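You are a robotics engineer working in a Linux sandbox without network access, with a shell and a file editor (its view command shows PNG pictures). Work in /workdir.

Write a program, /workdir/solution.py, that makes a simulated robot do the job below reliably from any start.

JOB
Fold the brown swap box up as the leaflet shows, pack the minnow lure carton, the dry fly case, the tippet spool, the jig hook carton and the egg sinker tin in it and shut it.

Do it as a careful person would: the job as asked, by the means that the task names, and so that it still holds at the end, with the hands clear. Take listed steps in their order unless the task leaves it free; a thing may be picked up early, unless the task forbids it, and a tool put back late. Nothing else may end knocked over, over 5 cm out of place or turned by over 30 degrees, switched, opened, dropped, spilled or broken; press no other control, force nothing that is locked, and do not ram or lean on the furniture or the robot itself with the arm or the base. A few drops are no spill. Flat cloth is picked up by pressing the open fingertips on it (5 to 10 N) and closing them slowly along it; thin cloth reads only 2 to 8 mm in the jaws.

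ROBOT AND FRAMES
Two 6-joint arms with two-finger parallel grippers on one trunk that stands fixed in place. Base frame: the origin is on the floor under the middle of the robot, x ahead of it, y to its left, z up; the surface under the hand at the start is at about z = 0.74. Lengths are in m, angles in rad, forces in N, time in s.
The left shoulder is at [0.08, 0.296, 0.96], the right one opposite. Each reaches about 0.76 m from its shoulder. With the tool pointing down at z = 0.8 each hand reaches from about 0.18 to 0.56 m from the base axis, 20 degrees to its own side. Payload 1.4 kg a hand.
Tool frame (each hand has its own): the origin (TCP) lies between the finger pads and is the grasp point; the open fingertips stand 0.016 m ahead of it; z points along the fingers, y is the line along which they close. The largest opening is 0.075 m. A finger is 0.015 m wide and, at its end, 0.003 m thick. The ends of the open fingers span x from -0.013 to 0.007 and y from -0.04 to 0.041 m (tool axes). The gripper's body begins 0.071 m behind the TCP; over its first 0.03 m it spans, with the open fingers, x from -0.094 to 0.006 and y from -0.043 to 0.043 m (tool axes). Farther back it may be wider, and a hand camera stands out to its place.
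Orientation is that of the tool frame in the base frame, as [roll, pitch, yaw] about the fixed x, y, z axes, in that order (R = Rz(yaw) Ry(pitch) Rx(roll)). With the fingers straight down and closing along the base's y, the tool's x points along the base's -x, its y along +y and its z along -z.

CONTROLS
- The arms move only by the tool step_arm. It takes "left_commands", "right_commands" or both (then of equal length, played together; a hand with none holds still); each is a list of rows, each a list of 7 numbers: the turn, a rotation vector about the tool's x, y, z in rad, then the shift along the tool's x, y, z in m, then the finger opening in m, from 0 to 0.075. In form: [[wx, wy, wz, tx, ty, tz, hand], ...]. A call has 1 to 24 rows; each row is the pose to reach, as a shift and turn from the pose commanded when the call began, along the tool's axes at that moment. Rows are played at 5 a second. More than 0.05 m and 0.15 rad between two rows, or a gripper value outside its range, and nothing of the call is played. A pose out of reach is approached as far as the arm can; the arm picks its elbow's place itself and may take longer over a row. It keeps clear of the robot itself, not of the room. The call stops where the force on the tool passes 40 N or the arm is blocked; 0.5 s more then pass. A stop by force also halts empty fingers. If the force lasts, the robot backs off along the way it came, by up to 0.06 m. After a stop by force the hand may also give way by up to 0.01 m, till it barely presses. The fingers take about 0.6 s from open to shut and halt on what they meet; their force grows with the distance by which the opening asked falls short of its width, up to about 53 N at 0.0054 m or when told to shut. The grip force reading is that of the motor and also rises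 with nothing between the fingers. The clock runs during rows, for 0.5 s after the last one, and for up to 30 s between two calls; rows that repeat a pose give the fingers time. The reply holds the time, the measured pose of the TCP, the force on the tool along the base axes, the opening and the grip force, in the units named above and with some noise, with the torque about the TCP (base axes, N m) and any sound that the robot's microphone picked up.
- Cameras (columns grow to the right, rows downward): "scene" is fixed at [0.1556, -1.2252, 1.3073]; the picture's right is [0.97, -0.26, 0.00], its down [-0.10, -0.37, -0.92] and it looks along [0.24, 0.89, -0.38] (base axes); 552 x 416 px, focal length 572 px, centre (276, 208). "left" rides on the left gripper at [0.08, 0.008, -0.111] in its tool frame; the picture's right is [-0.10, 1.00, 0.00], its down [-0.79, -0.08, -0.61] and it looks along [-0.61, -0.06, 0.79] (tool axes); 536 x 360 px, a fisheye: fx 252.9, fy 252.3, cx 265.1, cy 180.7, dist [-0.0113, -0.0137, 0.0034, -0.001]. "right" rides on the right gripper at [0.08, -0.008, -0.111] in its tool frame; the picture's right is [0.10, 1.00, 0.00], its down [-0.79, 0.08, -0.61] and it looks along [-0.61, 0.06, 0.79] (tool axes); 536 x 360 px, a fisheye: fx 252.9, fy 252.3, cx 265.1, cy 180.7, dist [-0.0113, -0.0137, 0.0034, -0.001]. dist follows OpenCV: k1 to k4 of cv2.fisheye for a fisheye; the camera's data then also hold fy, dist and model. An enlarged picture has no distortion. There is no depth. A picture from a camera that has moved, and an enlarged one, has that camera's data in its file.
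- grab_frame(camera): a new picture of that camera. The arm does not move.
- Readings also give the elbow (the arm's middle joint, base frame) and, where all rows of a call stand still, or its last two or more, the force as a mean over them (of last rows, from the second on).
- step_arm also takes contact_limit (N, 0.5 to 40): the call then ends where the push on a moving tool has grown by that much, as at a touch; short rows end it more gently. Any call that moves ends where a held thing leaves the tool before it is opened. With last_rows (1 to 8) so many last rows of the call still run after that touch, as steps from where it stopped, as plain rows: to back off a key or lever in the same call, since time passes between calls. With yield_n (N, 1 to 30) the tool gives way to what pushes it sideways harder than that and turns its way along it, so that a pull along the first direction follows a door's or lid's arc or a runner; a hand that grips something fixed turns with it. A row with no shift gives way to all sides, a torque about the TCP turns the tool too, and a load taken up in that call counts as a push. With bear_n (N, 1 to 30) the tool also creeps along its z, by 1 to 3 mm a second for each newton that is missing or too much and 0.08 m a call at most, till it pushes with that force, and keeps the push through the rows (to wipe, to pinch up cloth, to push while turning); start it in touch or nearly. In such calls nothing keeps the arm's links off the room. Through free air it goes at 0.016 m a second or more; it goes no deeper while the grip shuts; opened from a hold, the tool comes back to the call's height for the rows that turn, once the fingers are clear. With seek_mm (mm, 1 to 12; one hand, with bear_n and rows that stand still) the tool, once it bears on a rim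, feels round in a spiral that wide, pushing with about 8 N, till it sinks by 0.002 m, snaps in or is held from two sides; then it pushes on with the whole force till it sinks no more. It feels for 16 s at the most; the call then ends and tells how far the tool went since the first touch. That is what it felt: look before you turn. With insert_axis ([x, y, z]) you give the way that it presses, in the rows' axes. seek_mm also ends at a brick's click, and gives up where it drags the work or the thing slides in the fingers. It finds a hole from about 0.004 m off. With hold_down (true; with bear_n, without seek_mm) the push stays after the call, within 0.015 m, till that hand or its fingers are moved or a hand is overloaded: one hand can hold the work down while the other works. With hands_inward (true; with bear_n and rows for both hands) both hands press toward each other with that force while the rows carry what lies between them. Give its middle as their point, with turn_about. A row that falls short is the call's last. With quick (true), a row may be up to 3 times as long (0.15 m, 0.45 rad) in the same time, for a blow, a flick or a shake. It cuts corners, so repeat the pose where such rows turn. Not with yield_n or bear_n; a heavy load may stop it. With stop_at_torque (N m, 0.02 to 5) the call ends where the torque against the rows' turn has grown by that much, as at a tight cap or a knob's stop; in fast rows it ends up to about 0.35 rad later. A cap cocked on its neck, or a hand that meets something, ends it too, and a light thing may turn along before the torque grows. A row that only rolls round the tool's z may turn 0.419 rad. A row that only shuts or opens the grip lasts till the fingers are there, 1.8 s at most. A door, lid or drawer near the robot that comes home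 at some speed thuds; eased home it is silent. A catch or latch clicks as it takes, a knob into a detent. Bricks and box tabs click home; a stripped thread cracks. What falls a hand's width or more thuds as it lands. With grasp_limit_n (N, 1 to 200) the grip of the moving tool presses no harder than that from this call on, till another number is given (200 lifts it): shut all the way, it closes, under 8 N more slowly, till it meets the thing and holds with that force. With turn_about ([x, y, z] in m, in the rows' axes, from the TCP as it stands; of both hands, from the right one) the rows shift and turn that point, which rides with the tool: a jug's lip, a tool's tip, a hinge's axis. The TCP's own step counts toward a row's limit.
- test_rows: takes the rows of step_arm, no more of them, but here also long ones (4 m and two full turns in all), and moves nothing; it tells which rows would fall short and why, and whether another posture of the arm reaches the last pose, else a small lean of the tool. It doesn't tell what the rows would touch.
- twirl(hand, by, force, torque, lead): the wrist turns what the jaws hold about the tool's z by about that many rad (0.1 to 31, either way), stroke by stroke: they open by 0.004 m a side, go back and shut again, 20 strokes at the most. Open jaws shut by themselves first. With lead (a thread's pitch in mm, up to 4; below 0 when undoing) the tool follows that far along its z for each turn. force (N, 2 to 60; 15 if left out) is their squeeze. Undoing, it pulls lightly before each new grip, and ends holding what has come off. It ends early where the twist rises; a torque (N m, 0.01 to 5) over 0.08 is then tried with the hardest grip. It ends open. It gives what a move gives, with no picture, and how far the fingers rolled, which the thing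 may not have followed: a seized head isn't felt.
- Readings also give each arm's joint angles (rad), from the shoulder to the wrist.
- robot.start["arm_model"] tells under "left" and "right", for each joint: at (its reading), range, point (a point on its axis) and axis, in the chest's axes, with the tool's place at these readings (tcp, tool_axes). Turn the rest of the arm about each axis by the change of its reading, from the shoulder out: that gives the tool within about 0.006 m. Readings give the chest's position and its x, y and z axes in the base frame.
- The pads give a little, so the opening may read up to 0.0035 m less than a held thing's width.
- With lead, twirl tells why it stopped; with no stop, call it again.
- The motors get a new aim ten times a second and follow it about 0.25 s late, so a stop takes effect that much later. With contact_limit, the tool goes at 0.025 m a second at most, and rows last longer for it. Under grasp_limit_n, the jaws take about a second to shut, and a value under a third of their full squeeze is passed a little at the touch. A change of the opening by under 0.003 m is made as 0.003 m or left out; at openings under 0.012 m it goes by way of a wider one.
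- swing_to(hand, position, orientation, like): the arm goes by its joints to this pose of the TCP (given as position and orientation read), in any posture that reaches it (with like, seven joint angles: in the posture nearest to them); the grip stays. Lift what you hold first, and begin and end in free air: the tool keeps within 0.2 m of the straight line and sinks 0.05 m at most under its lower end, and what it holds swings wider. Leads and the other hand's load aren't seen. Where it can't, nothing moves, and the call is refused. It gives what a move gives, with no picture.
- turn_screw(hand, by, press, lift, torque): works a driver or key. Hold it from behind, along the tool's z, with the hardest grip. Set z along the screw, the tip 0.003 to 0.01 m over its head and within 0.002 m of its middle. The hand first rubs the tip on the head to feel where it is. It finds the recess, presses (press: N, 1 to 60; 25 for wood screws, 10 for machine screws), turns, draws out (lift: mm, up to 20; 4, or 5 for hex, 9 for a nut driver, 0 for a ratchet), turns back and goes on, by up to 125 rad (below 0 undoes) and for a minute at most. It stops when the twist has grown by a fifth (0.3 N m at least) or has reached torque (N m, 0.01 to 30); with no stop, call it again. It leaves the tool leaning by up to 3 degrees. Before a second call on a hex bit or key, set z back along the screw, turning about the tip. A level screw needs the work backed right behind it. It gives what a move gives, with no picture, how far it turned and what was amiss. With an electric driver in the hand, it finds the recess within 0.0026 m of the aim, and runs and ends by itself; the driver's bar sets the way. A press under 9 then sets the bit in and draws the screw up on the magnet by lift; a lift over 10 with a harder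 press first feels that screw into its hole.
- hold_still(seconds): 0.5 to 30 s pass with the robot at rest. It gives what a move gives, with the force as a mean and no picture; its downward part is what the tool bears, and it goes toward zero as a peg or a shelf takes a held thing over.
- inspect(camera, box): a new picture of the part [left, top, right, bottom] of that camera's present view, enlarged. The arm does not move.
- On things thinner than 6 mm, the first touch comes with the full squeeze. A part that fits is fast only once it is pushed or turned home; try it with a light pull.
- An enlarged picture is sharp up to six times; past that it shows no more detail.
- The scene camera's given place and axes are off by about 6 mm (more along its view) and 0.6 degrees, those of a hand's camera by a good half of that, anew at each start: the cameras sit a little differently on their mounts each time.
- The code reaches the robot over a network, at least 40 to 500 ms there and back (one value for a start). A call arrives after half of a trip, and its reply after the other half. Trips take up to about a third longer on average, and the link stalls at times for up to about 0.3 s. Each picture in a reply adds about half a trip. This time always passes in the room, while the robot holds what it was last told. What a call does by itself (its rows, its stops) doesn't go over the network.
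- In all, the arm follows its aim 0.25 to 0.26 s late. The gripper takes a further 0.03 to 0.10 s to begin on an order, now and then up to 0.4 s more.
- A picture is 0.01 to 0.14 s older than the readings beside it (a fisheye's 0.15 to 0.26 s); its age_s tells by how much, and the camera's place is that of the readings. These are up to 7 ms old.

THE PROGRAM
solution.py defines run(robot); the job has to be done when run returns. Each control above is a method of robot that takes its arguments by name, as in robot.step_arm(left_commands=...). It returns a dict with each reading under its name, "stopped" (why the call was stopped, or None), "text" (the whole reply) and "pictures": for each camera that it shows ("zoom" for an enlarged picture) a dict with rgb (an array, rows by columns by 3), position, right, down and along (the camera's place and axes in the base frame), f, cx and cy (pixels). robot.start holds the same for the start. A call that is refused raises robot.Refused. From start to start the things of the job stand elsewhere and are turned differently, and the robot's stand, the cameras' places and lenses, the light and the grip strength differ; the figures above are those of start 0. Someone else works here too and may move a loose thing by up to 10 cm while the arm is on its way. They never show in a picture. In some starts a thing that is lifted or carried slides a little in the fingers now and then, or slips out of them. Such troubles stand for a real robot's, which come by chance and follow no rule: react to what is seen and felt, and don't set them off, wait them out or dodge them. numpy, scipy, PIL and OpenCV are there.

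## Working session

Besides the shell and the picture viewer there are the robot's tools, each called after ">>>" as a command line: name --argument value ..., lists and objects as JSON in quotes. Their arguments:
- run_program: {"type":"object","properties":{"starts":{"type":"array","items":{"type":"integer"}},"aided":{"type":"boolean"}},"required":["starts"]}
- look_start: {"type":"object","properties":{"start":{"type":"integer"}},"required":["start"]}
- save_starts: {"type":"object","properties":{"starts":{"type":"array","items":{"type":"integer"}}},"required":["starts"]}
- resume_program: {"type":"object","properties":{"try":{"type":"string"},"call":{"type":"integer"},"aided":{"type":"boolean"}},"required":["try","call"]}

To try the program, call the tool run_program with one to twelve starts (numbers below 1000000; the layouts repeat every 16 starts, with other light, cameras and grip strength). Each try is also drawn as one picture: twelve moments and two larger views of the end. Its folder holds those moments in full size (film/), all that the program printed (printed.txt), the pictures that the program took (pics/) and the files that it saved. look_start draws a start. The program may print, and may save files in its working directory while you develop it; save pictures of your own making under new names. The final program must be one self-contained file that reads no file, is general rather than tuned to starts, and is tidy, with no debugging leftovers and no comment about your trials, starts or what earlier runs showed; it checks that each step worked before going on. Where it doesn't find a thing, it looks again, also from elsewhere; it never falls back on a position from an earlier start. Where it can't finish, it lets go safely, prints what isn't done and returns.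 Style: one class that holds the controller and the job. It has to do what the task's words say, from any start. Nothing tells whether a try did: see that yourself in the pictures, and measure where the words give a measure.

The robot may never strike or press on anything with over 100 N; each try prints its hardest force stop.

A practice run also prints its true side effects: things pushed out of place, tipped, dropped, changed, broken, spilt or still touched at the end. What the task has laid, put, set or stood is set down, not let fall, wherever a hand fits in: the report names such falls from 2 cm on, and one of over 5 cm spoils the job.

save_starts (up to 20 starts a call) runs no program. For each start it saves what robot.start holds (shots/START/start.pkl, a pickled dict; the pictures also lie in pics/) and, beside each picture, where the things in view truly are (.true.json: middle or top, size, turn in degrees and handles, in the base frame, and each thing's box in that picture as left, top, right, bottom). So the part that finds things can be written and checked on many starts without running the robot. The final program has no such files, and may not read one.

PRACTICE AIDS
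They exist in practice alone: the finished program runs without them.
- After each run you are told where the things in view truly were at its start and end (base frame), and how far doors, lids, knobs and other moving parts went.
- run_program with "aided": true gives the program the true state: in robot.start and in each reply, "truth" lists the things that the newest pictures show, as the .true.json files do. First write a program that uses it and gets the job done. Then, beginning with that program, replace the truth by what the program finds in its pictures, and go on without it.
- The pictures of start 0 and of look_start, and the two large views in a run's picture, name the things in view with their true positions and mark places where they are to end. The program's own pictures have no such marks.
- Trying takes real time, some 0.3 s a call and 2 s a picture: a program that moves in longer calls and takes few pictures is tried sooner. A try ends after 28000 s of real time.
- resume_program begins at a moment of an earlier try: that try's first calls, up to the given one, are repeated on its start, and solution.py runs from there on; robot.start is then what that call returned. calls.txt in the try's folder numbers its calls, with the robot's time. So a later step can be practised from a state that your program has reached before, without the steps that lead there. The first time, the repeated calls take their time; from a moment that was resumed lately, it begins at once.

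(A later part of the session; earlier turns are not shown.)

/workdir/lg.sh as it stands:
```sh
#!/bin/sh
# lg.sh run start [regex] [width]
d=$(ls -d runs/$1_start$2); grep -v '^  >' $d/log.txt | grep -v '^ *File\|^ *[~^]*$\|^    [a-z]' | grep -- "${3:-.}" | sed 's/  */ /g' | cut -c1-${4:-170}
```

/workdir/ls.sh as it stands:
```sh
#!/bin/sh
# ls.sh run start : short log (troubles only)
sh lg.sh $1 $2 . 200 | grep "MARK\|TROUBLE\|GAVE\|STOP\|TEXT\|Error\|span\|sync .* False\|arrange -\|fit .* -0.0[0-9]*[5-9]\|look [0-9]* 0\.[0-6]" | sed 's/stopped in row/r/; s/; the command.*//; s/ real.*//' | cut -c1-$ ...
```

>>> run_program --starts '[1,3,4,5,6,9,10,11,12,13]' --aided true

```text
start 1: the program ran to its end; ended at 1338 s after 751 calls; force stops 0; side effects: none; picture: runs/056_start1/film.png
truly, at the start (base frame, m): brown swap box middle [0.5, -0.24, 0.741], turned -180.0 degrees; minnow lure carton middle [0.605, 0.08, 0.76], turned -90.0 degrees; brown swap box inside top [0.5, -0.242, 0.743], turned -180.0 degrees; dry fly case middle [0.52, 0.12, 0.757], turned -90.0 degrees; tippet spool middle [0.373, 0.18, 0.756], turned 121.0 degrees; jig hook carton middle [0.52, 0.028, 0.757], turned -90.0 degrees; egg sinker tin middle [0.409, 0.077, 0.758], turned -174.0 degrees; brown swap box right side middle [0.377, -0.24, 0.741], turned to 0.0 degrees (shut 90.0, open 0.0); brown swap box right front ear middle [0.377, -0.135, 0.741], turned to -0.0 degrees (shut 90.0, open 0.0); brown swap box right back ear middle [0.377, -0.343, 0.741], turned to 0.0 degrees (shut 90.0, open 0.0); brown swap box front wall middle [0.5, -0.137, 0.741], turned to -0.0 degrees (shut 90.0, open 0.0); brown swap box wall top middle [0.5, -0.112,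 0.741], turned to -0.0 degrees (shut 90.0, open 0.0); brown swap box inner wall middle [0.5, -0.088, 0.741], turned to 0.0 degrees (shut 90.0, open 0.0); brown swap box back wall middle [0.5, -0.344, 0.741], turned to -0.0 degrees (shut 90.0, open 0.0); brown swap box right lid wing middle [0.387, -0.444, 0.741], turned to 0.0 degrees (shut 90.0, open 0.0); brown swap box left side middle [0.623, -0.24, 0.741], turned to 0.0 degrees (shut 90.0, open 0.0)
truly, at the end (base frame, m): brown swap box middle [0.388, -0.167, 0.741], turned 171.0 degrees; brown swap box inside top [0.387, -0.168, 0.743], turned 171.0 degrees; brown swap box back wall middle [0.375, -0.248, 0.763], turned to 87.0 degrees (shut 90.0, open 0.0); brown swap box right back ear middle [0.3, -0.233, 0.763], turned to 89.3 degrees (shut 90.0, open 0.0); brown swap box lid middle [0.387, -0.174, 0.784], turned to 93.0 degrees (shut 90.0, open 0.0); brown swap box right lid wing middle [0.291, -0.156, 0.768], turned to 87.7 degrees (shut 90.0, open 0.0); brown swap box right side middle [0.287, -0.151, 0.763], turned to 90.1 degrees (shut 90.0, open 0.0); brown swap box left side middle [0.488, -0.182, 0.763], turned to 89.1 degrees (shut 90.0, open 0.0); brown swap box wall top middle [0.4, -0.089, 0.785], turned to 81.7 degrees (shut 90.0, open 0.0); brown swap box lid flap middle [0.398, -0.097, 0.767], turned to 86.4 degrees (shut 90.0, open 0.0); brown swap box inner wall middle [0.399, -0.093, 0.764], turned to 97.3 degrees (shut 90.0, open 0.0); brown swap box right front ear middle [0.326, -0.078, 0.763], turned to 89.6 degrees (shut 90.0, open 0.0); brown swap box front wall middle [0.4, -0.086, 0.763], turned to 89.4 degrees (shut 90.0, open 0.0)
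truly, parts that move: brown swap box right side turns from 90 (shut) to 0 (open) degrees: 0 at the start, 0 to 143.2 on the way, 90.1 at the end; brown swap box right front ear turns from 90 (shut) to 0 (open) degrees: -0 at the start, -20.5 to 152.3 on the way, 89.6 at the end; brown swap box right back ear turns from 90 (shut) to 0 (open) degrees: 0 at the start, -20.5 to 151.8 on the way, 89.3 at the end; brown swap box front wall turns from 90 (shut) to 0 (open) degrees: -0 at the start, -0.8 to 91.2 on the way, 89.4 at the end; brown swap box wall top turns from 90 (shut) to 0 (open) degrees: -0 at the start, -0 to 98.3 on the way, 81.7 at the end; brown swap box inner wall turns from 90 (shut) to 0 (open) degrees: 0 at the start, 0 to 107.3 on the way, 97.3 at the end; brown swap box back wall turns from 90 (shut) to 0 (open) degrees: -0 at the start, -0.6 to 90.6 on the way, 87 at the end; brown swap box right lid wing turns from 90 (shut) to 0 (open) degrees: 0 at the start, -0.2 to 148 on the way, 87.7 at the end

start 3: the program ran to its end; ended at 1335 s after 730 calls; force stops 1, the hardest at 40 N; side effects: none; picture: runs/056_start3/film.png
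truly, at the start (base frame, m): brown swap box middle [0.45, -0.19, 0.741], turned -180.0 degrees; minnow lure carton middle [0.561, 0.119, 0.76], turned -93.0 degrees; brown swap box inside top [0.45, -0.192, 0.743], turned -180.0 degrees; dry fly case middle [0.478, 0.162, 0.757], turned -93.0 degrees; tippet spool middle [0.322, 0.183, 0.757], turned 52.0 degrees; jig hook carton middle [0.473, 0.071, 0.757], turned -93.0 degrees; egg sinker tin middle [0.357, 0.037, 0.758], turned 130.0 degrees; swap goods board middle [0.456, 0.123, 0.744], turned -93.0 degrees; brown swap box right front ear middle [0.327, -0.085, 0.741], turned to -0.0 degrees (shut 90.0, open 0.0); brown swap box right side middle [0.327, -0.19, 0.741], turned to 0.0 degrees (shut 90.0, open 0.0); brown swap box inner wall middle [0.45, -0.038, 0.741], turned to 0.0 degrees (shut 90.0, open 0.0); brown swap box wall top middle [0.45, -0.062, 0.741], turned to -0.0 degrees (shut 90.0, open 0.0); brown swap box front wall middle [0.45, -0.087, 0.741], turned to -0.0 degrees (shut 90.0, open 0.0); brown swap box right back ear middle [0.327, -0.293, 0.741], turned to 0.0 degrees (shut 90.0, open 0.0); brown swap box back wall middle [0.45, -0.294, 0.741], turned to -0.0 degrees (shut 90.0, open 0.0); brown swap box left front ear middle [0.573, -0.085, 0.741], turned to -0.0 degrees (shut 90.0, open 0.0)
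truly, at the end (base frame, m): brown swap box middle [0.417, -0.177, 0.741], turned 171.0 degrees; brown swap box inside top [0.417, -0.179, 0.743], turned 171.0 degrees; brown swap box right back ear middle [0.328, -0.242, 0.763], turned to 89.3 degrees (shut 90.0, open 0.0); brown swap box back wall middle [0.404, -0.259, 0.763], turned to 87.0 degrees (shut 90.0, open 0.0); brown swap box lid middle [0.416, -0.184, 0.785], turned to 92.7 degrees (shut 90.0, open 0.0); brown swap box right lid wing middle [0.32, -0.166, 0.769], turned to 87.5 degrees (shut 90.0, open 0.0); brown swap box right side middle [0.317, -0.161, 0.763], turned to 89.8 degrees (shut 90.0, open 0.0); swap goods board middle [0.456, 0.123, 0.744], turned -93.0 degrees; brown swap box left side middle [0.518, -0.193, 0.763], turned to 89.0 degrees (shut 90.0, open 0.0); brown swap box wall top middle [0.429, -0.1, 0.785], turned to 80.4 degrees (shut 90.0, open 0.0); brown swap box lid flap middle [0.428, -0.108, 0.768], turned to 86.7 degrees (shut 90.0, open 0.0); brown swap box right front ear middle [0.356, -0.088, 0.763], turned to 89.6 degrees (shut 90.0, open 0.0); brown swap box inner wall middle [0.429, -0.103, 0.765], turned to 98.5 degrees (shut 90.0, open 0.0); brown swap box front wall middle [0.43, -0.096, 0.763], turned to 89.4 degrees (shut 90.0, open 0.0)
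truly, parts that move: brown swap box right front ear turns from 90 (shut) to 0 (open) degrees: -0 at the start, -22.5 to 154.5 on the way, 89.6 at the end; brown swap box right side turns from 90 (shut) to 0 (open) degrees: 0 at the start, 0 to 143.9 on the way, 89.8 at the end; brown swap box inner wall turns from 90 (shut) to 0 (open) degrees: 0 at the start, 0 to 107.1 on the way, 98.5 at the end; brown swap box wall top turns from 90 (shut) to 0 (open) degrees: -0 at the start, -0 to 98.3 on the way, 80.4 at the end; brown swap box front wall turns from 90 (shut) to 0 (open) degrees: -0 at the start, -1.3 to 91 on the way, 89.4 at the end; brown swap box right back ear turns from 90 (shut) to 0 (open) degrees: 0 at the start, -22.4 to 151 on the way, 89.3 at the end; brown swap box back wall turns from 90 (shut) to 0 (open) degrees: -0 at the start, -0.5 to 90.6 on the way, 87 at the end; brown swap box left front ear turns from 90 (shut) to 0 (open) degrees: -0 at the start, -22.1 to 159.6 on the way, 89.5 at the end

start 4: the program ran to its end; ended at 1248 s after 706 calls; force stops 2, the hardest at 40 N; side effects: none; picture: runs/056_start4/film.png
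truly, at the start (base frame, m): brown swap box middle [0.4, -0.14, 0.741], turned -180.0 degrees; minnow lure carton middle [0.5, 0.17, 0.76], turned -94.0 degrees; brown swap box inside top [0.4, -0.142, 0.743], turned -180.0 degrees; dry fly case middle [0.418, 0.216, 0.757], turned -94.0 degrees; tippet spool middle [0.35, 0.228, 0.757], turned -174.0 degrees; jig hook carton middle [0.411, 0.124, 0.757], turned -94.0 degrees; egg sinker tin middle [0.244, 0.084, 0.755], turned -80.0 degrees; swap goods board middle [0.395, 0.177, 0.744], turned -94.0 degrees; brown swap box right side middle [0.277, -0.14, 0.741], turned to 0.0 degrees (shut 90.0, open 0.0); brown swap box right front ear middle [0.277, -0.035, 0.741], turned to -0.0 degrees (shut 90.0, open 0.0); brown swap box front wall middle [0.4, -0.037, 0.741], turned to -0.0 degrees (shut 90.0, open 0.0); brown swap box wall top middle [0.4, -0.012, 0.741], turned to -0.0 degrees (shut 90.0, open 0.0); brown swap box inner wall middle [0.4, 0.012, 0.741], turned to 0.0 degrees (shut 90.0, open 0.0); brown swap box right back ear middle [0.277, -0.243, 0.741], turned to 0.0 degrees (shut 90.0, open 0.0); brown swap box back wall middle [0.4, -0.244, 0.741], turned to -0.0 degrees (shut 90.0, open 0.0); brown swap box left side middle [0.523, -0.14, 0.741], turned to 0.0 degrees (shut 90.0, open 0.0)
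truly, at the end (base frame, m): brown swap box middle [0.409, -0.099, 0.741], turned 179.0 degrees; brown swap box inside top [0.409, -0.101, 0.743], turned 179.0 degrees; swap goods board middle [0.395, 0.177, 0.744], turned -94.0 degrees; brown swap box right back ear middle [0.331, -0.177, 0.763], turned to 89.3 degrees (shut 90.0, open 0.0); brown swap box back wall middle [0.408, -0.182, 0.763], turned to 87.0 degrees (shut 90.0, open 0.0); brown swap box right lid wing middle [0.311, -0.102, 0.768], turned to 87.4 degrees (shut 90.0, open 0.0); brown swap box lid middle [0.409, -0.106, 0.785], turned to 92.8 degrees (shut 90.0, open 0.0); brown swap box right side middle [0.307, -0.098, 0.763], turned to 89.5 degrees (shut 90.0, open 0.0)
truly, parts that move: brown swap box right side turns from 90 (shut) to 0 (open) degrees: 0 at the start, 0 to 142.7 on the way, 89.5 at the end; brown swap box right front ear turns from 90 (shut) to 0 (open) degrees: -0 at the start, -19.2 to 157.3 on the way, 89.5 at the end; brown swap box front wall turns from 90 (shut) to 0 (open) degrees: -0 at the start, -0.8 to 91.1 on the way, 89.3 at the end; brown swap box wall top turns from 90 (shut) to 0 (open) degrees: -0 at the start, -0 to 96.5 on the way, 83.2 at the end; brown swap box inner wall turns from 90 (shut) to 0 (open) degrees: 0 at the start, 0 to 106.8 on the way, 95.8 at the end; brown swap box right back ear turns from 90 (shut) to 0 (open) degrees: 0 at the start, -19.1 to 146.6 on the way, 89.3 at the end; brown swap box back wall turns from 90 (shut) to 0 (open) degrees: -0 at the start, -0 to 90.6 on the way, 87 at the end; brown swap box left side turns from 90 (shut) to 0 (open) degrees: 0 at the start, 0 to 143.4 on the way, 89.1 at the end

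start 5: the program ran to its end; ended at 1656 s after 858 calls; force stops 0; side effects: none; picture: runs/056_start5/film.png
truly, at the start (base frame, m): brown swap box middle [0.5, -0.14, 0.741], turned -180.0 degrees; minnow lure carton middle [0.618, 0.172, 0.76], turned -89.0 degrees; brown swap box inside top [0.5, -0.142, 0.743], turned -180.0 degrees; dry fly case middle [0.532, 0.21, 0.757], turned -89.0 degrees; tippet spool middle [0.403, 0.249, 0.757], turned -157.0 degrees; jig hook carton middle [0.534, 0.118, 0.757], turned -89.0 degrees; egg sinker tin middle [0.433, 0.094, 0.758], turned 47.0 degrees; brown swap box right side middle [0.377, -0.14, 0.741], turned to 0.0 degrees (shut 90.0, open 0.0); brown swap box right front ear middle [0.377, -0.035, 0.741], turned to -0.0 degrees (shut 90.0, open 0.0); brown swap box right back ear middle [0.377, -0.243, 0.741], turned to 0.0 degrees (shut 90.0, open 0.0); brown swap box front wall middle [0.5, -0.037, 0.741], turned to -0.0 degrees (shut 90.0, open 0.0); brown swap box wall top middle [0.5, -0.012, 0.741], turned to -0.0 degrees (shut 90.0, open 0.0); brown swap box back wall middle [0.5, -0.244, 0.741], turned to -0.0 degrees (shut 90.0, open 0.0); brown swap box inner wall middle [0.5, 0.012, 0.741], turned to 0.0 degrees (shut 90.0, open 0.0); brown swap box right lid wing middle [0.387, -0.344, 0.741], turned to 0.0 degrees (shut 90.0, open 0.0); brown swap box lid middle [0.5, -0.342, 0.741], turned to 0.0 degrees (shut 90.0, open 0.0)
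truly, at the end (base frame, m): brown swap box middle [0.427, -0.087, 0.741], turned 179.0 degrees; brown swap box inside top [0.427, -0.089, 0.743], turned 179.0 degrees; brown swap box right back ear middle [0.348, -0.163, 0.763], turned to 89.3 degrees (shut 90.0, open 0.0); brown swap box back wall middle [0.425, -0.17, 0.763], turned to 87.0 degrees (shut 90.0, open 0.0); swap goods board middle [0.513, 0.17, 0.744], turned -89.0 degrees; brown swap box lid middle [0.427, -0.094, 0.785], turned to 92.9 degrees (shut 90.0, open 0.0); brown swap box right lid wing middle [0.329, -0.089, 0.768], turned to 87.4 degrees (shut 90.0, open 0.0); brown swap box right side middle [0.325, -0.084, 0.763], turned to 89.6 degrees (shut 90.0, open 0.0)
truly, parts that move: brown swap box right side turns from 90 (shut) to 0 (open) degrees: 0 at the start, 0 to 140.5 on the way, 89.6 at the end; brown swap box right front ear turns from 90 (shut) to 0 (open) degrees: -0 at the start, -12.9 to 154.4 on the way, 90.3 at the end; brown swap box right back ear turns from 90 (shut) to 0 (open) degrees: 0 at the start, -12.8 to 158.1 on the way, 89.3 at the end; brown swap box front wall turns from 90 (shut) to 0 (open) degrees: -0 at the start, -0.5 to 91.1 on the way, 89.4 at the end; brown swap box wall top turns from 90 (shut) to 0 (open) degrees: -0 at the start, -0 to 97.6 on the way, 82.2 at the end; brown swap box back wall turns from 90 (shut) to 0 (open) degrees: -0 at the start, -0.2 to 90.9 on the way, 87 at the end; brown swap box inner wall turns from 90 (shut) to 0 (open) degrees: 0 at the start, 0 to 108.4 on the way, 96.7 at the end; brown swap box right lid wing turns from 90 (shut) to 0 (open) degrees: 0 at the start, -1.2 to 145.7 on the way, 87.4 at the end

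start 6: the program ran to its end; ended at 1315 s after 805 calls; force stops 1, the hardest at 40 N; side effects: none; picture: runs/056_start6/film.png
truly, at the start (base frame, m): brown swap box middle [0.45, -0.14, 0.741], turned -180.0 degrees; minnow lure carton middle [0.559, 0.173, 0.76], turned -91.0 degrees; brown swap box inside top [0.45, -0.142, 0.743], turned -180.0 degrees; dry fly case middle [0.474, 0.213, 0.757], turned -91.0 degrees; tippet spool middle [0.317, 0.251, 0.757], turned -160.0 degrees; jig hook carton middle [0.473, 0.121, 0.757], turned -91.0 degrees; egg sinker tin middle [0.552, 0.266, 0.758], turned 179.0 degrees; brown swap box right front ear middle [0.327, -0.035, 0.741], turned to -0.0 degrees (shut 90.0, open 0.0); brown swap box right side middle [0.327, -0.14, 0.741], turned to 0.0 degrees (shut 90.0, open 0.0); swap goods board middle [0.454, 0.174, 0.744], turned -91.0 degrees; brown swap box front wall middle [0.45, -0.037, 0.741], turned to -0.0 degrees (shut 90.0, open 0.0); brown swap box wall top middle [0.45, -0.012, 0.741], turned to -0.0 degrees (shut 90.0, open 0.0); brown swap box inner wall middle [0.45, 0.012, 0.741], turned to 0.0 degrees (shut 90.0, open 0.0); brown swap box right back ear middle [0.327, -0.243, 0.741], turned to 0.0 degrees (shut 90.0, open 0.0); brown swap box back wall middle [0.45, -0.244, 0.741], turned to -0.0 degrees (shut 90.0, open 0.0); brown swap box right lid wing middle [0.337, -0.344, 0.741], turned to 0.0 degrees (shut 90.0, open 0.0)
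truly, at the end (base frame, m): brown swap box middle [0.413, -0.093, 0.741], turned -180.0 degrees; brown swap box inside top [0.413, -0.095, 0.743], turned -180.0 degrees; brown swap box right back ear middle [0.336, -0.172, 0.763], turned to 89.3 degrees (shut 90.0, open 0.0); brown swap box back wall middle [0.413, -0.176, 0.763], turned to 87.0 degrees (shut 90.0, open 0.0); swap goods board middle [0.454, 0.174, 0.744], turned -91.0 degrees; brown swap box right lid wing middle [0.315, -0.098, 0.768], turned to 87.5 degrees (shut 90.0, open 0.0); brown swap box lid middle [0.413, -0.1, 0.785], turned to 92.9 degrees (shut 90.0, open 0.0); brown swap box right side middle [0.311, -0.094, 0.763], turned to 89.8 degrees (shut 90.0, open 0.0)
truly, parts that move: brown swap box right front ear turns from 90 (shut) to 0 (open) degrees: -0 at the start, -9.5 to 156.2 on the way, 89.5 at the end; brown swap box right side turns from 90 (shut) to 0 (open) degrees: 0 at the start, 0 to 138.9 on the way, 89.8 at the end; brown swap box front wall turns from 90 (shut) to 0 (open) degrees: -0 at the start, -0.5 to 91 on the way, 89.4 at the end; brown swap box wall top turns from 90 (shut) to 0 (open) degrees: -0 at the start, -0 to 96.5 on the way, 82.9 at the end; brown swap box inner wall turns from 90 (shut) to 0 (open) degrees: 0 at the start, 0 to 107 on the way, 96.1 at the end; brown swap box right back ear turns from 90 (shut) to 0 (open) degrees: 0 at the start, -9.5 to 154.2 on the way, 89.3 at the end; brown swap box back wall turns from 90 (shut) to 0 (open) degrees: -0 at the start, -0 to 90.7 on the way, 87 at the end; brown swap box right lid wing turns from 90 (shut) to 0 (open) degrees: 0 at the start, -0.8 to 146.3 on the way, 87.5 at the end

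start 9: the program ran to its end; ended at 1521 s after 887 calls; force stops 0; side effects: none; picture: runs/056_start9/film.png
truly, at the start (base frame, m): brown swap box middle [0.35, -0.24, 0.741], turned -180.0 degrees; minnow lure carton middle [0.462, 0.062, 0.76], turned -98.0 degrees; brown swap box inside top [0.35, -0.242, 0.743], turned -180.0 degrees; dry fly case middle [0.383, 0.114, 0.757], turned -98.0 degrees; tippet spool middle [0.227, 0.169, 0.756], turned 90.0 degrees; jig hook carton middle [0.371, 0.023, 0.757], turned -98.0 degrees; egg sinker tin middle [0.216, 0.003, 0.758], turned 136.0 degrees; swap goods board middle [0.358, 0.077, 0.744], turned -98.0 degrees; brown swap box front wall middle [0.35, -0.137, 0.741], turned to -0.0 degrees (shut 90.0, open 0.0); brown swap box wall top middle [0.35, -0.112, 0.741], turned to -0.0 degrees (shut 90.0, open 0.0); brown swap box inner wall middle [0.35, -0.088, 0.741], turned to 0.0 degrees (shut 90.0, open 0.0); brown swap box right side middle [0.227, -0.24, 0.741], turned to 0.0 degrees (shut 90.0, open 0.0); brown swap box right front ear middle [0.227, -0.135, 0.741], turned to -0.0 degrees (shut 90.0, open 0.0); brown swap box left side middle [0.473, -0.24, 0.741], turned to 0.0 degrees (shut 90.0, open 0.0); brown swap box back wall middle [0.35, -0.344, 0.741], turned to -0.0 degrees (shut 90.0, open 0.0); brown swap box left front ear middle [0.473, -0.135, 0.741], turned to -0.0 degrees (shut 90.0, open 0.0)
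truly, at the end (base frame, m): brown swap box middle [0.359, -0.225, 0.741], turned 171.0 degrees; minnow lure carton middle [0.425, -0.226, 0.755], turned -98.0 degrees; brown swap box inside top [0.359, -0.227, 0.743], turned 171.0 degrees; dry fly case middle [0.373, -0.201, 0.752], turned -99.0 degrees; tippet spool middle [0.212, 0.17, 0.754], turned 87.0 degrees; jig hook carton middle [0.371, 0.022, 0.757], turned -98.0 degrees; egg sinker tin middle [0.217, 0.002, 0.758], turned 136.0 degrees; brown swap box lid flap middle [0.331, -0.407, 0.914], turned to 65.4 degrees (shut 90.0, open 0.0); brown swap box lid middle [0.336, -0.378, 0.834], turned to 20.3 degrees (shut 90.0, open 0.0); brown swap box right lid wing middle [0.241, -0.351, 0.845], turned to 87.6 degrees (shut 90.0, open 0.0); brown swap box left lid wing middle [0.434, -0.38, 0.845], turned to 87.7 degrees (shut 90.0, open 0.0); brown swap box back wall middle [0.344, -0.322, 0.755], turned to 38.7 degrees (shut 90.0, open 0.0); brown swap box right back ear middle [0.271, -0.289, 0.763], turned to 93.1 degrees (shut 90.0, open 0.0); brown swap box left back ear middle [0.424, -0.315, 0.763], turned to 88.9 degrees (shut 90.0, open 0.0); brown swap box right side middle [0.259, -0.21, 0.763], turned to 89.8 degrees (shut 90.0, open 0.0); brown swap box left side middle [0.46, -0.241, 0.763], turned to 88.6 degrees (shut 90.0, open 0.0)
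truly, parts that move: brown swap box front wall turns from 90 (shut) to 0 (open) degrees: -0 at the start, -1.5 to 91.1 on the way, 89.5 at the end; brown swap box wall top turns from 90 (shut) to 0 (open) degrees: -0 at the start, -0.1 to 97.2 on the way, 77.6 at the end; brown swap box inner wall turns from 90 (shut) to 0 (open) degrees: 0 at the start, 0 to 106.9 on the way, 101.3 at the end; brown swap box right side turns from 90 (shut) to 0 (open) degrees: 0 at the start, 0 to 141.2 on the way, 89.8 at the end; brown swap box right front ear turns from 90 (shut) to 0 (open) degrees: -0 at the start, -14.3 to 158 on the way, 89.6 at the end; brown swap box left side turns from 90 (shut) to 0 (open) degrees: 0 at the start, 0 to 145.5 on the way, 88.6 at the end; brown swap box back wall turns from 90 (shut) to 0 (open) degrees: -0 at the start, -0.1 to 90.7 on the way, 38.7 at the end; brown swap box left front ear turns from 90 (shut) to 0 (open) degrees: -0 at the start, -26.5 to 156.3 on the way, 89.9 at the end

start 10: the program ran to its end; ended at 2067 s after 1291 calls; force stops 0; side effects: none; picture: runs/056_start10/film.png
truly, at the start (base frame, m): brown swap box middle [0.35, -0.19, 0.741], turned -180.0 degrees; minnow lure carton middle [0.455, 0.13, 0.76], turned -90.0 degrees; brown swap box inside top [0.35, -0.192, 0.743], turned -180.0 degrees; dry fly case middle [0.37, 0.17, 0.757], turned -90.0 degrees; tippet spool middle [0.452, 0.041, 0.757], turned 84.0 degrees; jig hook carton middle [0.37, 0.078, 0.757], turned -90.0 degrees; egg sinker tin middle [0.266, 0.142, 0.758], turned 81.0 degrees; swap goods board middle [0.35, 0.13, 0.744], turned -90.0 degrees; brown swap box front wall middle [0.35, -0.087,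 0.741], turned to -0.0 degrees (shut 90.0, open 0.0); brown swap box wall top middle [0.35, -0.062, 0.741], turned to -0.0 degrees (shut 90.0, open 0.0); brown swap box left side middle [0.473, -0.19, 0.741], turned to 0.0 degrees (shut 90.0, open 0.0); brown swap box back wall middle [0.35, -0.294, 0.741], turned to -0.0 degrees (shut 90.0, open 0.0); brown swap box inner wall middle [0.35, -0.038, 0.741], turned to 0.0 degrees (shut 90.0, open 0.0); brown swap box left front ear middle [0.473, -0.085, 0.741], turned to -0.0 degrees (shut 90.0, open 0.0); brown swap box right side middle [0.227, -0.19, 0.741], turned to 0.0 degrees (shut 90.0, open 0.0); brown swap box right front ear middle [0.227, -0.085, 0.741], turned to -0.0 degrees (shut 90.0, open 0.0)
truly, at the end (base frame, m): brown swap box middle [0.387, -0.174, 0.741], turned 170.0 degrees; brown swap box inside top [0.387, -0.176, 0.743], turned 170.0 degrees; brown swap box back wall middle [0.373, -0.256, 0.763], turned to 87.0 degrees (shut 90.0, open 0.0); brown swap box right back ear middle [0.298, -0.239, 0.763], turned to 89.3 degrees (shut 90.0, open 0.0); brown swap box lid middle [0.386, -0.181, 0.785], turned to 92.7 degrees (shut 90.0, open 0.0); brown swap box right lid wing middle [0.29, -0.162, 0.769], turned to 87.5 degrees (shut 90.0, open 0.0); brown swap box right side middle [0.287, -0.157, 0.763], turned to 89.0 degrees (shut 90.0, open 0.0); swap goods board middle [0.35, 0.13, 0.744], turned -90.0 degrees; brown swap box left side middle [0.488, -0.191, 0.763], turned to 89.0 degrees (shut 90.0, open 0.0); brown swap box wall top middle [0.4, -0.097, 0.785], turned to 80.7 degrees (shut 90.0, open 0.0); brown swap box lid flap middle [0.399, -0.105, 0.768], turned to 86.7 degrees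 (shut 90.0, open 0.0); brown swap box inner wall middle [0.399, -0.101, 0.765], turned to 98.2 degrees (shut 90.0, open 0.0); brown swap box right front ear middle [0.326, -0.085, 0.763], turned to 89.5 degrees (shut 90.0, open 0.0); box leaflet middle [0.643, -0.231, 0.873], turned -89.0 degrees; brown swap box front wall middle [0.401, -0.094, 0.763], turned to 89.4 degrees (shut 90.0, open 0.0)
truly, parts that move: brown swap box front wall turns from 90 (shut) to 0 (open) degrees: -0 at the start, -1.1 to 90.9 on the way, 89.4 at the end; brown swap box wall top turns from 90 (shut) to 0 (open) degrees: -0 at the start, -0 to 97.4 on the way, 80.7 at the end; brown swap box left side turns from 90 (shut) to 0 (open) degrees: 0 at the start, 0 to 143.5 on the way, 89 at the end; brown swap box back wall turns from 90 (shut) to 0 (open) degrees: -0 at the start, -0 to 90.6 on the way, 87 at the end; brown swap box inner wall turns from 90 (shut) to 0 (open) degrees: 0 at the start, 0 to 108 on the way, 98.2 at the end; brown swap box left front ear turns from 90 (shut) to 0 (open) degrees: -0 at the start, -21.2 to 152.1 on the way, 90 at the end; brown swap box right side turns from 90 (shut) to 0 (open) degrees: 0 at the start, 0 to 138.5 on the way, 89 at the end; brown swap box right front ear turns from 90 (shut) to 0 (open) degrees: -0 at the start, -8.7 to 154.3 on the way, 89.5 at the end

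start 11: the program ran to its end; ended at 1293 s after 735 calls; force stops 1, the hardest at 40 N; side effects: none; picture: runs/056_start11/film.png
truly, at the start (base frame, m): brown swap box middle [0.4, -0.19, 0.741], turned -180.0 degrees; minnow lure carton middle [0.505, 0.13, 0.76], turned -90.0 degrees; brown swap box inside top [0.4, -0.192, 0.743], turned -180.0 degrees; dry fly case middle [0.42, 0.17, 0.757], turned -90.0 degrees; tippet spool middle [0.506, 0.03, 0.756], turned -71.0 degrees; jig hook carton middle [0.42, 0.078, 0.757], turned -90.0 degrees; egg sinker tin middle [0.351, 0.072, 0.758], turned -84.0 degrees; swap goods board middle [0.4, 0.13, 0.744], turned -90.0 degrees; brown swap box right front ear middle [0.277, -0.085, 0.741], turned to -0.0 degrees (shut 90.0, open 0.0); brown swap box right side middle [0.277, -0.19, 0.741], turned to 0.0 degrees (shut 90.0, open 0.0); brown swap box front wall middle [0.4, -0.087, 0.741], turned to -0.0 degrees (shut 90.0, open 0.0); brown swap box wall top middle [0.4, -0.062, 0.741], turned to -0.0 degrees (shut 90.0, open 0.0); brown swap box inner wall middle [0.4, -0.038, 0.741], turned to 0.0 degrees (shut 90.0, open 0.0); brown swap box right back ear middle [0.277, -0.293, 0.741], turned to 0.0 degrees (shut 90.0, open 0.0); brown swap box back wall middle [0.4, -0.294, 0.741], turned to -0.0 degrees (shut 90.0, open 0.0); brown swap box left front ear middle [0.523, -0.085, 0.741], turned to -0.0 degrees (shut 90.0, open 0.0)
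truly, at the end (base frame, m): brown swap box middle [0.392, -0.206, 0.741], turned 160.0 degrees; brown swap box inside top [0.391, -0.208, 0.743], turned 160.0 degrees; brown swap box back wall middle [0.364, -0.284, 0.763], turned to 87.0 degrees (shut 90.0, open 0.0); brown swap box right back ear middle [0.293, -0.254, 0.763], turned to 89.3 degrees (shut 90.0, open 0.0); brown swap box lid middle [0.389, -0.213, 0.785], turned to 92.9 degrees (shut 90.0, open 0.0); brown swap box right lid wing middle [0.298, -0.177, 0.768], turned to 87.5 degrees (shut 90.0, open 0.0); brown swap box right side middle [0.296, -0.172, 0.763], turned to 90.0 degrees (shut 90.0, open 0.0); brown swap box left side middle [0.487, -0.241, 0.763], turned to 89.1 degrees (shut 90.0, open 0.0); swap goods board middle [0.4, 0.13, 0.744], turned -90.0 degrees; brown swap box wall top middle [0.418, -0.132, 0.785], turned to 80.0 degrees (shut 90.0, open 0.0); brown swap box lid flap middle [0.415, -0.14, 0.767], turned to 86.5 degrees (shut 90.0, open 0.0); brown swap box inner wall middle [0.417, -0.136, 0.765], turned to 98.9 degrees (shut 90.0, open 0.0); brown swap box front wall middle [0.419, -0.129, 0.763], turned to 89.4 degrees (shut 90.0, open 0.0); brown swap box right front ear middle [0.348, -0.107, 0.763], turned to 89.6 degrees (shut 90.0, open 0.0)
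truly, parts that move: brown swap box right front ear turns from 90 (shut) to 0 (open) degrees: -0 at the start, -12.3 to 155.2 on the way, 89.6 at the end; brown swap box right side turns from 90 (shut) to 0 (open) degrees: 0 at the start, 0 to 140.2 on the way, 90 at the end; brown swap box front wall turns from 90 (shut) to 0 (open) degrees: -0 at the start, -0.7 to 91 on the way, 89.4 at the end; brown swap box wall top turns from 90 (shut) to 0 (open) degrees: -0 at the start, -0 to 98.2 on the way, 80 at the end; brown swap box inner wall turns from 90 (shut) to 0 (open) degrees: 0 at the start, 0 to 108.1 on the way, 98.9 at the end; brown swap box right back ear turns from 90 (shut) to 0 (open) degrees: 0 at the start, -12.3 to 154.8 on the way, 89.3 at the end; brown swap box back wall turns from 90 (shut) to 0 (open) degrees: -0 at the start, -0.2 to 90.7 on the way, 87 at the end; brown swap box left front ear turns from 90 (shut) to 0 (open) degrees: -0 at the start, -21.5 to 160 on the way, 89.6 at the end

start 12: the program ran to its end; ended at 1301 s after 763 calls; force stops 0; side effects: none; picture: runs/056_start12/film.png
truly, at the start (base frame, m): brown swap box middle [0.5, -0.24, 0.741], turned -180.0 degrees; minnow lure carton middle [0.605, 0.08, 0.76], turned -90.0 degrees; brown swap box inside top [0.5, -0.242, 0.743], turned -180.0 degrees; dry fly case middle [0.52, 0.12, 0.757], turned -90.0 degrees; tippet spool middle [0.418, 0.174, 0.757], turned -19.0 degrees; jig hook carton middle [0.52, 0.028, 0.757], turned -90.0 degrees; egg sinker tin middle [0.435, 0.091, 0.758], turned -160.0 degrees; brown swap box right front ear middle [0.377, -0.135, 0.741], turned to -0.0 degrees (shut 90.0, open 0.0); brown swap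 box right side middle [0.377, -0.24, 0.741], turned to 0.0 degrees (shut 90.0, open 0.0); swap goods board middle [0.5, 0.08, 0.744], turned -90.0 degrees; brown swap box right back ear middle [0.377, -0.343, 0.741], turned to 0.0 degrees (shut 90.0, open 0.0); brown swap box front wall middle [0.5, -0.137, 0.741], turned to -0.0 degrees (shut 90.0, open 0.0); brown swap box wall top middle [0.5, -0.112, 0.741], turned to -0.0 degrees (shut 90.0, open 0.0); brown swap box inner wall middle [0.5, -0.088, 0.741], turned to 0.0 degrees (shut 90.0, open 0.0); brown swap box back wall middle [0.5, -0.344, 0.741], turned to -0.0 degrees (shut 90.0, open 0.0); brown swap box right lid wing middle [0.387, -0.444, 0.741], turned to 0.0 degrees (shut 90.0, open 0.0)
truly, at the end (base frame, m): brown swap box middle [0.387, -0.177, 0.741], turned 171.0 degrees; brown swap box inside top [0.387, -0.179, 0.743], turned 171.0 degrees; brown swap box back wall middle [0.373, -0.259, 0.763], turned to 87.1 degrees (shut 90.0, open 0.0); brown swap box right back ear middle [0.298, -0.242, 0.763], turned to 89.3 degrees (shut 90.0, open 0.0); brown swap box lid middle [0.386, -0.184, 0.785], turned to 92.8 degrees (shut 90.0, open 0.0); brown swap box right lid wing middle [0.29, -0.165, 0.768], turned to 87.5 degrees (shut 90.0, open 0.0); brown swap box right side middle [0.287, -0.16, 0.763], turned to 89.7 degrees (shut 90.0, open 0.0); brown swap box left side middle [0.487, -0.194, 0.763], turned to 89.1 degrees (shut 90.0, open 0.0); brown swap box wall top middle [0.4, -0.099, 0.785], turned to 81.7 degrees (shut 90.0, open 0.0); brown swap box lid flap middle [0.398, -0.108, 0.767], turned to 86.6 degrees (shut 90.0, open 0.0); brown swap box inner wall middle [0.399, -0.103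, 0.764], turned to 97.3 degrees (shut 90.0, open 0.0); brown swap box right front ear middle [0.326, -0.087, 0.763], turned to 89.5 degrees (shut 90.0, open 0.0); brown swap box front wall middle [0.4, -0.096, 0.763], turned to 89.4 degrees (shut 90.0, open 0.0)
truly, parts that move: brown swap box right front ear turns from 90 (shut) to 0 (open) degrees: -0 at the start, -20.1 to 152.6 on the way, 89.5 at the end; brown swap box right side turns from 90 (shut) to 0 (open) degrees: 0 at the start, 0 to 143.1 on the way, 89.7 at the end; brown swap box right back ear turns from 90 (shut) to 0 (open) degrees: 0 at the start, -20.1 to 150.1 on the way, 89.3 at the end; brown swap box front wall turns from 90 (shut) to 0 (open) degrees: -0 at the start, -1.7 to 90.8 on the way, 89.4 at the end; brown swap box wall top turns from 90 (shut) to 0 (open) degrees: -0 at the start, -0.3 to 97.4 on the way, 81.7 at the end; brown swap box inner wall turns from 90 (shut) to 0 (open) degrees: 0 at the start, -0.1 to 106.7 on the way, 97.3 at the end; brown swap box back wall turns from 90 (shut) to 0 (open) degrees: -0 at the start, -0 to 90.6 on the way, 87.1 at the end; brown swap box right lid wing turns from 90 (shut) to 0 (open) degrees: 0 at the start, 0 to 147.4 on the way, 87.5 at the end

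start 13: the program ran to its end; ended at 1592 s after 737 calls; force stops 0; side effects: none; picture: runs/056_start13/film.png
truly, at the start (base frame, m): brown swap box middle [0.45, -0.14, 0.741], turned -180.0 degrees; minnow lure carton middle [0.564, 0.178, 0.76], turned -90.0 degrees; brown swap box inside top [0.45, -0.142, 0.743], turned -180.0 degrees; dry fly case middle [0.479, 0.217, 0.757], turned -90.0 degrees; tippet spool middle [0.342, 0.274, 0.756], turned -146.0 degrees; jig hook carton middle [0.48, 0.125, 0.757], turned -90.0 degrees; egg sinker tin middle [0.314, 0.184, 0.757], turned -112.0 degrees; brown swap box right front ear middle [0.327, -0.035, 0.741], turned to -0.0 degrees (shut 90.0, open 0.0); swap goods board middle [0.459, 0.177, 0.744], turned -90.0 degrees; brown swap box right side middle [0.327, -0.14, 0.741], turned to 0.0 degrees (shut 90.0, open 0.0); brown swap box front wall middle [0.45, -0.037, 0.741], turned to -0.0 degrees (shut 90.0, open 0.0); brown swap box wall top middle [0.45, -0.012, 0.741], turned to -0.0 degrees (shut 90.0, open 0.0); brown swap box inner wall middle [0.45, 0.012, 0.741], turned to 0.0 degrees (shut 90.0, open 0.0); brown swap box right back ear middle [0.327, -0.243, 0.741], turned to 0.0 degrees (shut 90.0, open 0.0); brown swap box back wall middle [0.45, -0.244, 0.741], turned to -0.0 degrees (shut 90.0, open 0.0); brown swap box left front ear middle [0.573, -0.035, 0.741], turned to -0.0 degrees (shut 90.0, open 0.0)
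truly, at the end (base frame, m): brown swap box middle [0.408, -0.124, 0.741], turned 172.0 degrees; brown swap box inside top [0.407, -0.125, 0.743], turned 172.0 degrees; brown swap box right back ear middle [0.32, -0.19, 0.763], turned to 89.3 degrees (shut 90.0, open 0.0); brown swap box back wall middle [0.396, -0.205, 0.763], turned to 87.0 degrees (shut 90.0, open 0.0); swap goods board middle [0.46, 0.177, 0.744], turned -89.0 degrees; brown swap box lid middle [0.407, -0.131, 0.785], turned to 92.9 degrees (shut 90.0, open 0.0); brown swap box right lid wing middle [0.31, -0.114, 0.768], turned to 87.5 degrees (shut 90.0, open 0.0); brown swap box right side middle [0.307, -0.109, 0.763], turned to 89.8 degrees (shut 90.0, open 0.0); brown swap box left side middle [0.508, -0.138, 0.763], turned to 89.1 degrees (shut 90.0, open 0.0)
truly, parts that move: brown swap box right front ear turns from 90 (shut) to 0 (open) degrees: -0 at the start, -11.1 to 156.3 on the way, 89.5 at the end; brown swap box right side turns from 90 (shut) to 0 (open) degrees: 0 at the start, 0 to 139.7 on the way, 89.8 at the end; brown swap box front wall turns from 90 (shut) to 0 (open) degrees: -0 at the start, -0.9 to 90.9 on the way, 89.4 at the end; brown swap box wall top turns from 90 (shut) to 0 (open) degrees: -0 at the start, -0 to 97.3 on the way, 82.8 at the end; brown swap box inner wall turns from 90 (shut) to 0 (open) degrees: 0 at the start, 0 to 107.5 on the way, 96.2 at the end; brown swap box right back ear turns from 90 (shut) to 0 (open) degrees: 0 at the start, -11.1 to 151.6 on the way, 89.3 at the end; brown swap box back wall turns from 90 (shut) to 0 (open) degrees: -0 at the start, -0 to 90.6 on the way, 87 at the end; brown swap box left front ear turns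 from 90 (shut) to 0 (open) degrees: -0 at the start, -25.4 to 158 on the way, 89.6 at the end
```

```bash
cd /workdir; for s in 1 3 4 5 6 9 10 11 12 13; do echo "== $s"; sh ls.sh 056 $s | grep -v "click\|remark fit\|remark arrange\| 0\.[6-9][0-9] " | cut -c1-150 | awk '{k=$0; gsub(/[0-9]/,"",k); if (c[k]++<2) print}' | head -22; done
```

```text
== 1
find 1 | fold_sides 241 | fold_ears 312 | 
fold_front 388 | fold_back 462 | fold_wings 513 | 
pack 693 | 
shut 751 | 
== 3
find 1 | fold_sides 228 | fold_ears 302 | 
# 350 STOP r 1 (left hand): the held thing left the tool
# 356 STOP r 7 (left hand): the force on the tool passed its limit at 40 N (the readings
fold_front 383 | fold_back 448 | fold_wings 503 | pack 654 | shut 730 | 
== 4
find 1 | 
# 92 STOP stopped (right hand): the force on the tool passed its limit at 40 N (the readings are fro
# 92 TEXT ['stopped (right hand): the force on the tool passed its limit at 40 N (the readings are from after the stop)
fold_sides 219 | fold_ears 288 | 
# 337 STOP r 2 (left hand): the held thing left the tool
# 341 STOP r 6 (left hand): the force on the tool passed its limit at 40 N (the readings
fold_front 368 | fold_back 424 | fold_wings 486 | pack 644 | shut 706 | 
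== 5
find 1 | 
fold_sides 236 | fold_ears 340 | 
# 387 STOP r 1 (left hand): the held thing left the tool
# 392 STOP r 2 (left hand): the held thing left the tool
fold_front 423 | fold_back 484 | 
fold_wings 541 | 
 remark TROUBLE things do not keep still
pack 795 | shut 858 | 
== 6
find 1 | 
# 219 STOP stopped (right hand): the force on the tool passed its limit at 40 N (the readings are fro
# 219 TEXT ['stopped (right hand): the force on the tool passed its limit at 40 N (the readings are from after the stop)
fold_sides 328 | fold_ears 397 | 
# 446 STOP r 1 (left hand): the held thing left the tool
# 448 STOP stopped (left hand): the held thing left the tool
# 448 TEXT ['stopped (left hand): the held thing left the tool
 remark sync right False
fold_front 478 | fold_back 536 | fold_wings 590 | pack 745 | shut 805 | 
== 9
find 1 | fold_sides 243 | fold_ears 414 | 
# 461 STOP r 1 (left hand): the held thing left the tool
# 465 STOP r 3 (left hand): the held thing left the tool
fold_front 496 | fold_back 570 | fold_wings 628 | 
 remark TROUBLE things do not keep still
 remark TROUBLE things do not keep still
 remark TROUBLE the left hand has no room to work
GAVE UP

== 10
find 1 | 
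fold_sides 246 | fold_ears 458 | 
# 502 STOP r 1 (left hand): the held thing left the tool
# 506 STOP r 2 (left hand): the held thing left the tool
fold_front 538 | fold_back 598 | fold_wings 653 | pack 1225 | shut 1291 | 
== 11
find 1 | fold_sides 211 | fold_ears 285 | 
# 330 STOP r 1 (left hand): the held thing left the tool
# 335 STOP r 7 (left hand): the force on the tool passed its limit at 40 N (the readings
fold_front 362 | fold_back 423 | fold_wings 479 | pack 674 | 
shut 735 | 
== 12
find 1 | fold_sides 246 | fold_ears 317 | 
# 364 STOP r 1 (left hand): the held thing left the tool
# 369 STOP r 2 (left hand): the held thing left the tool
fold_front 397 | fold_back 462 | fold_wings 517 | 
pack 705 | shut 763 | 
== 13
find 1 | fold_sides 228 | fold_ears 297 | 
# 343 STOP r 1 (left hand): the held thing left the tool
# 347 STOP r 2 (left hand): the held thing left the tool
fold_front 381 | fold_back 444 | fold_wings 495 | pack 659 | shut 737 | 
```

```bash
cd /workdir && mkdir -p bak && cp -r src bak/src_056 && sh lg.sh 056 9 . 190 | sed -n '/= pack/,$p' | grep -v "remark fit left 0.0[0-9]*[1-9]" | sed -n 28,110p | cut -c1-170
```

```text
 look 0697 0.99 234/237 d -0 -1 -0 at 390 -177 -10 
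# 704 laid left t 1243.4 tip [ 9.5 24.5 7.2] miss [-0.2 2.6 5.2] [ 0.4 0.1 -0. ] F [ 3.1 -2. 5.6] gap 0.0437 grip 7.1
 spot 709 l dry fl 0.68 [-3. -5.] 0 [ 3. 23.]
 remark fit left 0.0
 spot 712 l tippet 0.66 [7. 0.] 0 [-214. 314.]
# 722 astride left t 1264.0 tip [-214.4 314.3 16.6] miss [-0.1 0.8 -0.3] [-0.1 -0.3 -0.3] F [ 1.1 -1.9 1. ] gap 0.0749 grip 0.0
# 723 grasp left t 1266.3 tip [-213.9 310.6 19.6] miss [-0.4 -2.9 2.7] [-0.1 0.9 0.1] F [-2.9 0.2 2.8] gap 0.046 grip 4.4
 spot 730 l tippet 0.00 
 spot 733 l tippet 0.00 
 spot 736 l tippet 0.00 
 spot 737 s tippet 0.63 [ 8. -18.] 0 [-219. 296.]
 spot 740 l tippet 0.85 [ 6. -2.] 0 [-223. 312.]
 spot 743 l jig ho 0.68 [ 0. -8.] -90 [-52. 185.]
 spot 746 l jig ho 0.82 [ 4. -4.] -2 [-49. 190.]
 spot 749 l jig ho 0.70 [ 0. -8.] -90 [-52. 185.]
 spot 752 l jig ho 0.81 [ 4. -4.] 0 [-49. 190.]
 spot 755 l jig ho 0.70 [ 0. -8.] -90 [-52. 184.]
 remark TROUBLE things do not keep still
 look 0757 0.98 lead 22 d -0 -0 -0 at 390 -177 -10 back 43/38 lid 14/20 flap 58/65
 look 0761 0.82 233/237 372/499 d -1 -0 -0 at 389 -178 -10 flap 57/65
 remark arrange -0.004 [ 0.389 -0.178 -10.417]
 remark arrange 0.001 [ 0.36 -0.23 -10. ]
 look 0775 0.83 lead 40 d 1 2 -0 at 361 -228 -10 back 41/? lid 16/20 flap 57/65
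 spot 777 l minnow 0.53 [-60. 6.] 62 [ 2. 10.]
 spot 777 l dry fl 0.67 [ 2. -6.] 4 [10. 26.]
 spot 777 l tippet 0.00 
 spot 777 l jig ho 0.77 [ 6. -2.] -2 [-28. 247.]
 spot 777 l egg si 0.00 
 spot 780 l minnow 0.61 [ -3. -35.] 2 [ 66. -20.]
 spot 780 l tippet 0.00 
 spot 780 l jig ho 0.00 
 spot 780 l egg si 0.00 
 spot 783 l minnow 0.51 [-14. -40.] -10 [ 56. -27.]
 spot 783 l tippet 0.00 
 spot 783 l jig ho 0.00 
 spot 783 l egg si 0.00 
 spot 784 s minnow 0.00 
 spot 784 s tippet 0.63 [ 8. -18.] 0 [-201. 350.]
 spot 784 s jig ho 0.00 
 spot 784 s egg si 0.89 [ 5. -4.] 0 [-178. 199.]
 spot 787 l minnow 0.24 [ -10. -148.] -61 [ 79. -132.]
 spot 787 l tippet 0.87 [6. 0.] 0 [-206. 368.]
 spot 787 l jig ho 0.65 [ 9. -10.] 0 [-24. 239.]
 spot 787 l egg si 0.68 [ 4. -3.] 0 [-179. 199.]
 spot 791 l minnow 0.68 [ 7. -6.] -2 [70. 10.]
 spot 794 l tippet 0.71 [7. 1.] 0 [-205. 369.]
# 807 astride left t 1390.7 tip [-205.8 368.8 19.7] miss [-0.3 -0.4 0.4] [0. 0.1 0.3] F [-3.5 -0.3 1.6] gap 0.0749 grip 0.0
# 808 grasp left t 1393.2 tip [-205.1 369.1 18.7] miss [ 0.5 -0.2 -0.7] [ 0.1 0.1 -0.3] F [-0.2 0.6 2.8] gap 0.041 grip 0.0
 spot 815 l tippet 0.00 
 spot 818 l tippet 0.87 [ 8. -1.] 0 [-210. 365.]
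 spot 821 l jig ho 0.69 [ 0. -9.] -86 [-33. 239.]
 spot 824 l jig ho 0.82 [ 6. -4.] -1 [-29. 245.]
 spot 827 l jig ho 0.69 [ 0. -9.] -90 [-33. 239.]
 spot 830 l jig ho 0.82 [ 6. -4.] -1 [-29. 245.]
 spot 833 l jig ho 0.68 [ 0. -8.] -90 [-33. 240.]
 remark TROUBLE things do not keep still
 look 0835 0.98 lead 3 d 0 1 0 at 361 -227 -10 back 41/38 lid 16/20 flap 56/65
 look 0839 0.85 239/242 282/369 d -2 -1 -1 at 359 -227 -10 flap 56/65
 remark arrange 0.014 [ 0.41 -0.176 0. ]
 look 0856 0.84 386/408 359/479 d -0 -3 -0 at 410 -180 -0 flap 56/65
 remark arrange -0.006 [ 0.385 -0.176 -10. ]
 remark arrange 0.001 [ 0.36 -0.231 -10. ]
 look 0871 0.83 lead 38 d 4 3 -0 at 364 -228 -10 back 40/? lid 18/20 flap 56/65
 spot 873 l minnow 0.53 [-58. 8.] 68 [ 1. 11.]
 spot 873 l dry fl 0.67 [ 5. -6.] 0 [11. 24.]
 spot 873 l tippet 0.00 
 spot 873 l jig ho 0.78 [ 8. -2.] -1 [-28. 248.]
 spot 873 l egg si 0.00 
 spot 876 l minnow 0.55 [ -3. -30.] 2 [ 63. -17.]
 spot 876 l tippet 0.00 
 spot 876 l egg si 0.13 [ 5. -4.] 0 [-179. 198.]
 spot 879 l minnow 0.53 [ 4. 13.] -54 [62. 26.]
 spot 879 l tippet 0.00 
 spot 879 l egg si 0.00 
 spot 880 s minnow 0.00 
 spot 880 s tippet 0.63 [ 7. -20.] 0 [-208. 348.]
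 spot 880 s egg si 0.89 [ 5. -2.] 0 [-179. 201.]
 spot 883 l minnow 0.26 [ -10. -155.] -60 [ 78. -142.]
 spot 883 l tippet 0.86 [ 6. -1.] 0 [-212. 366.]
 spot 883 l egg si 0.67 [ 2. -3.] 0 [-181. 199.]
 spot 886 l minnow 0.59 [-2. 7.] -43 [57. 19.]
 remark TROUBLE the left hand has no room to work
GAVE UP
```

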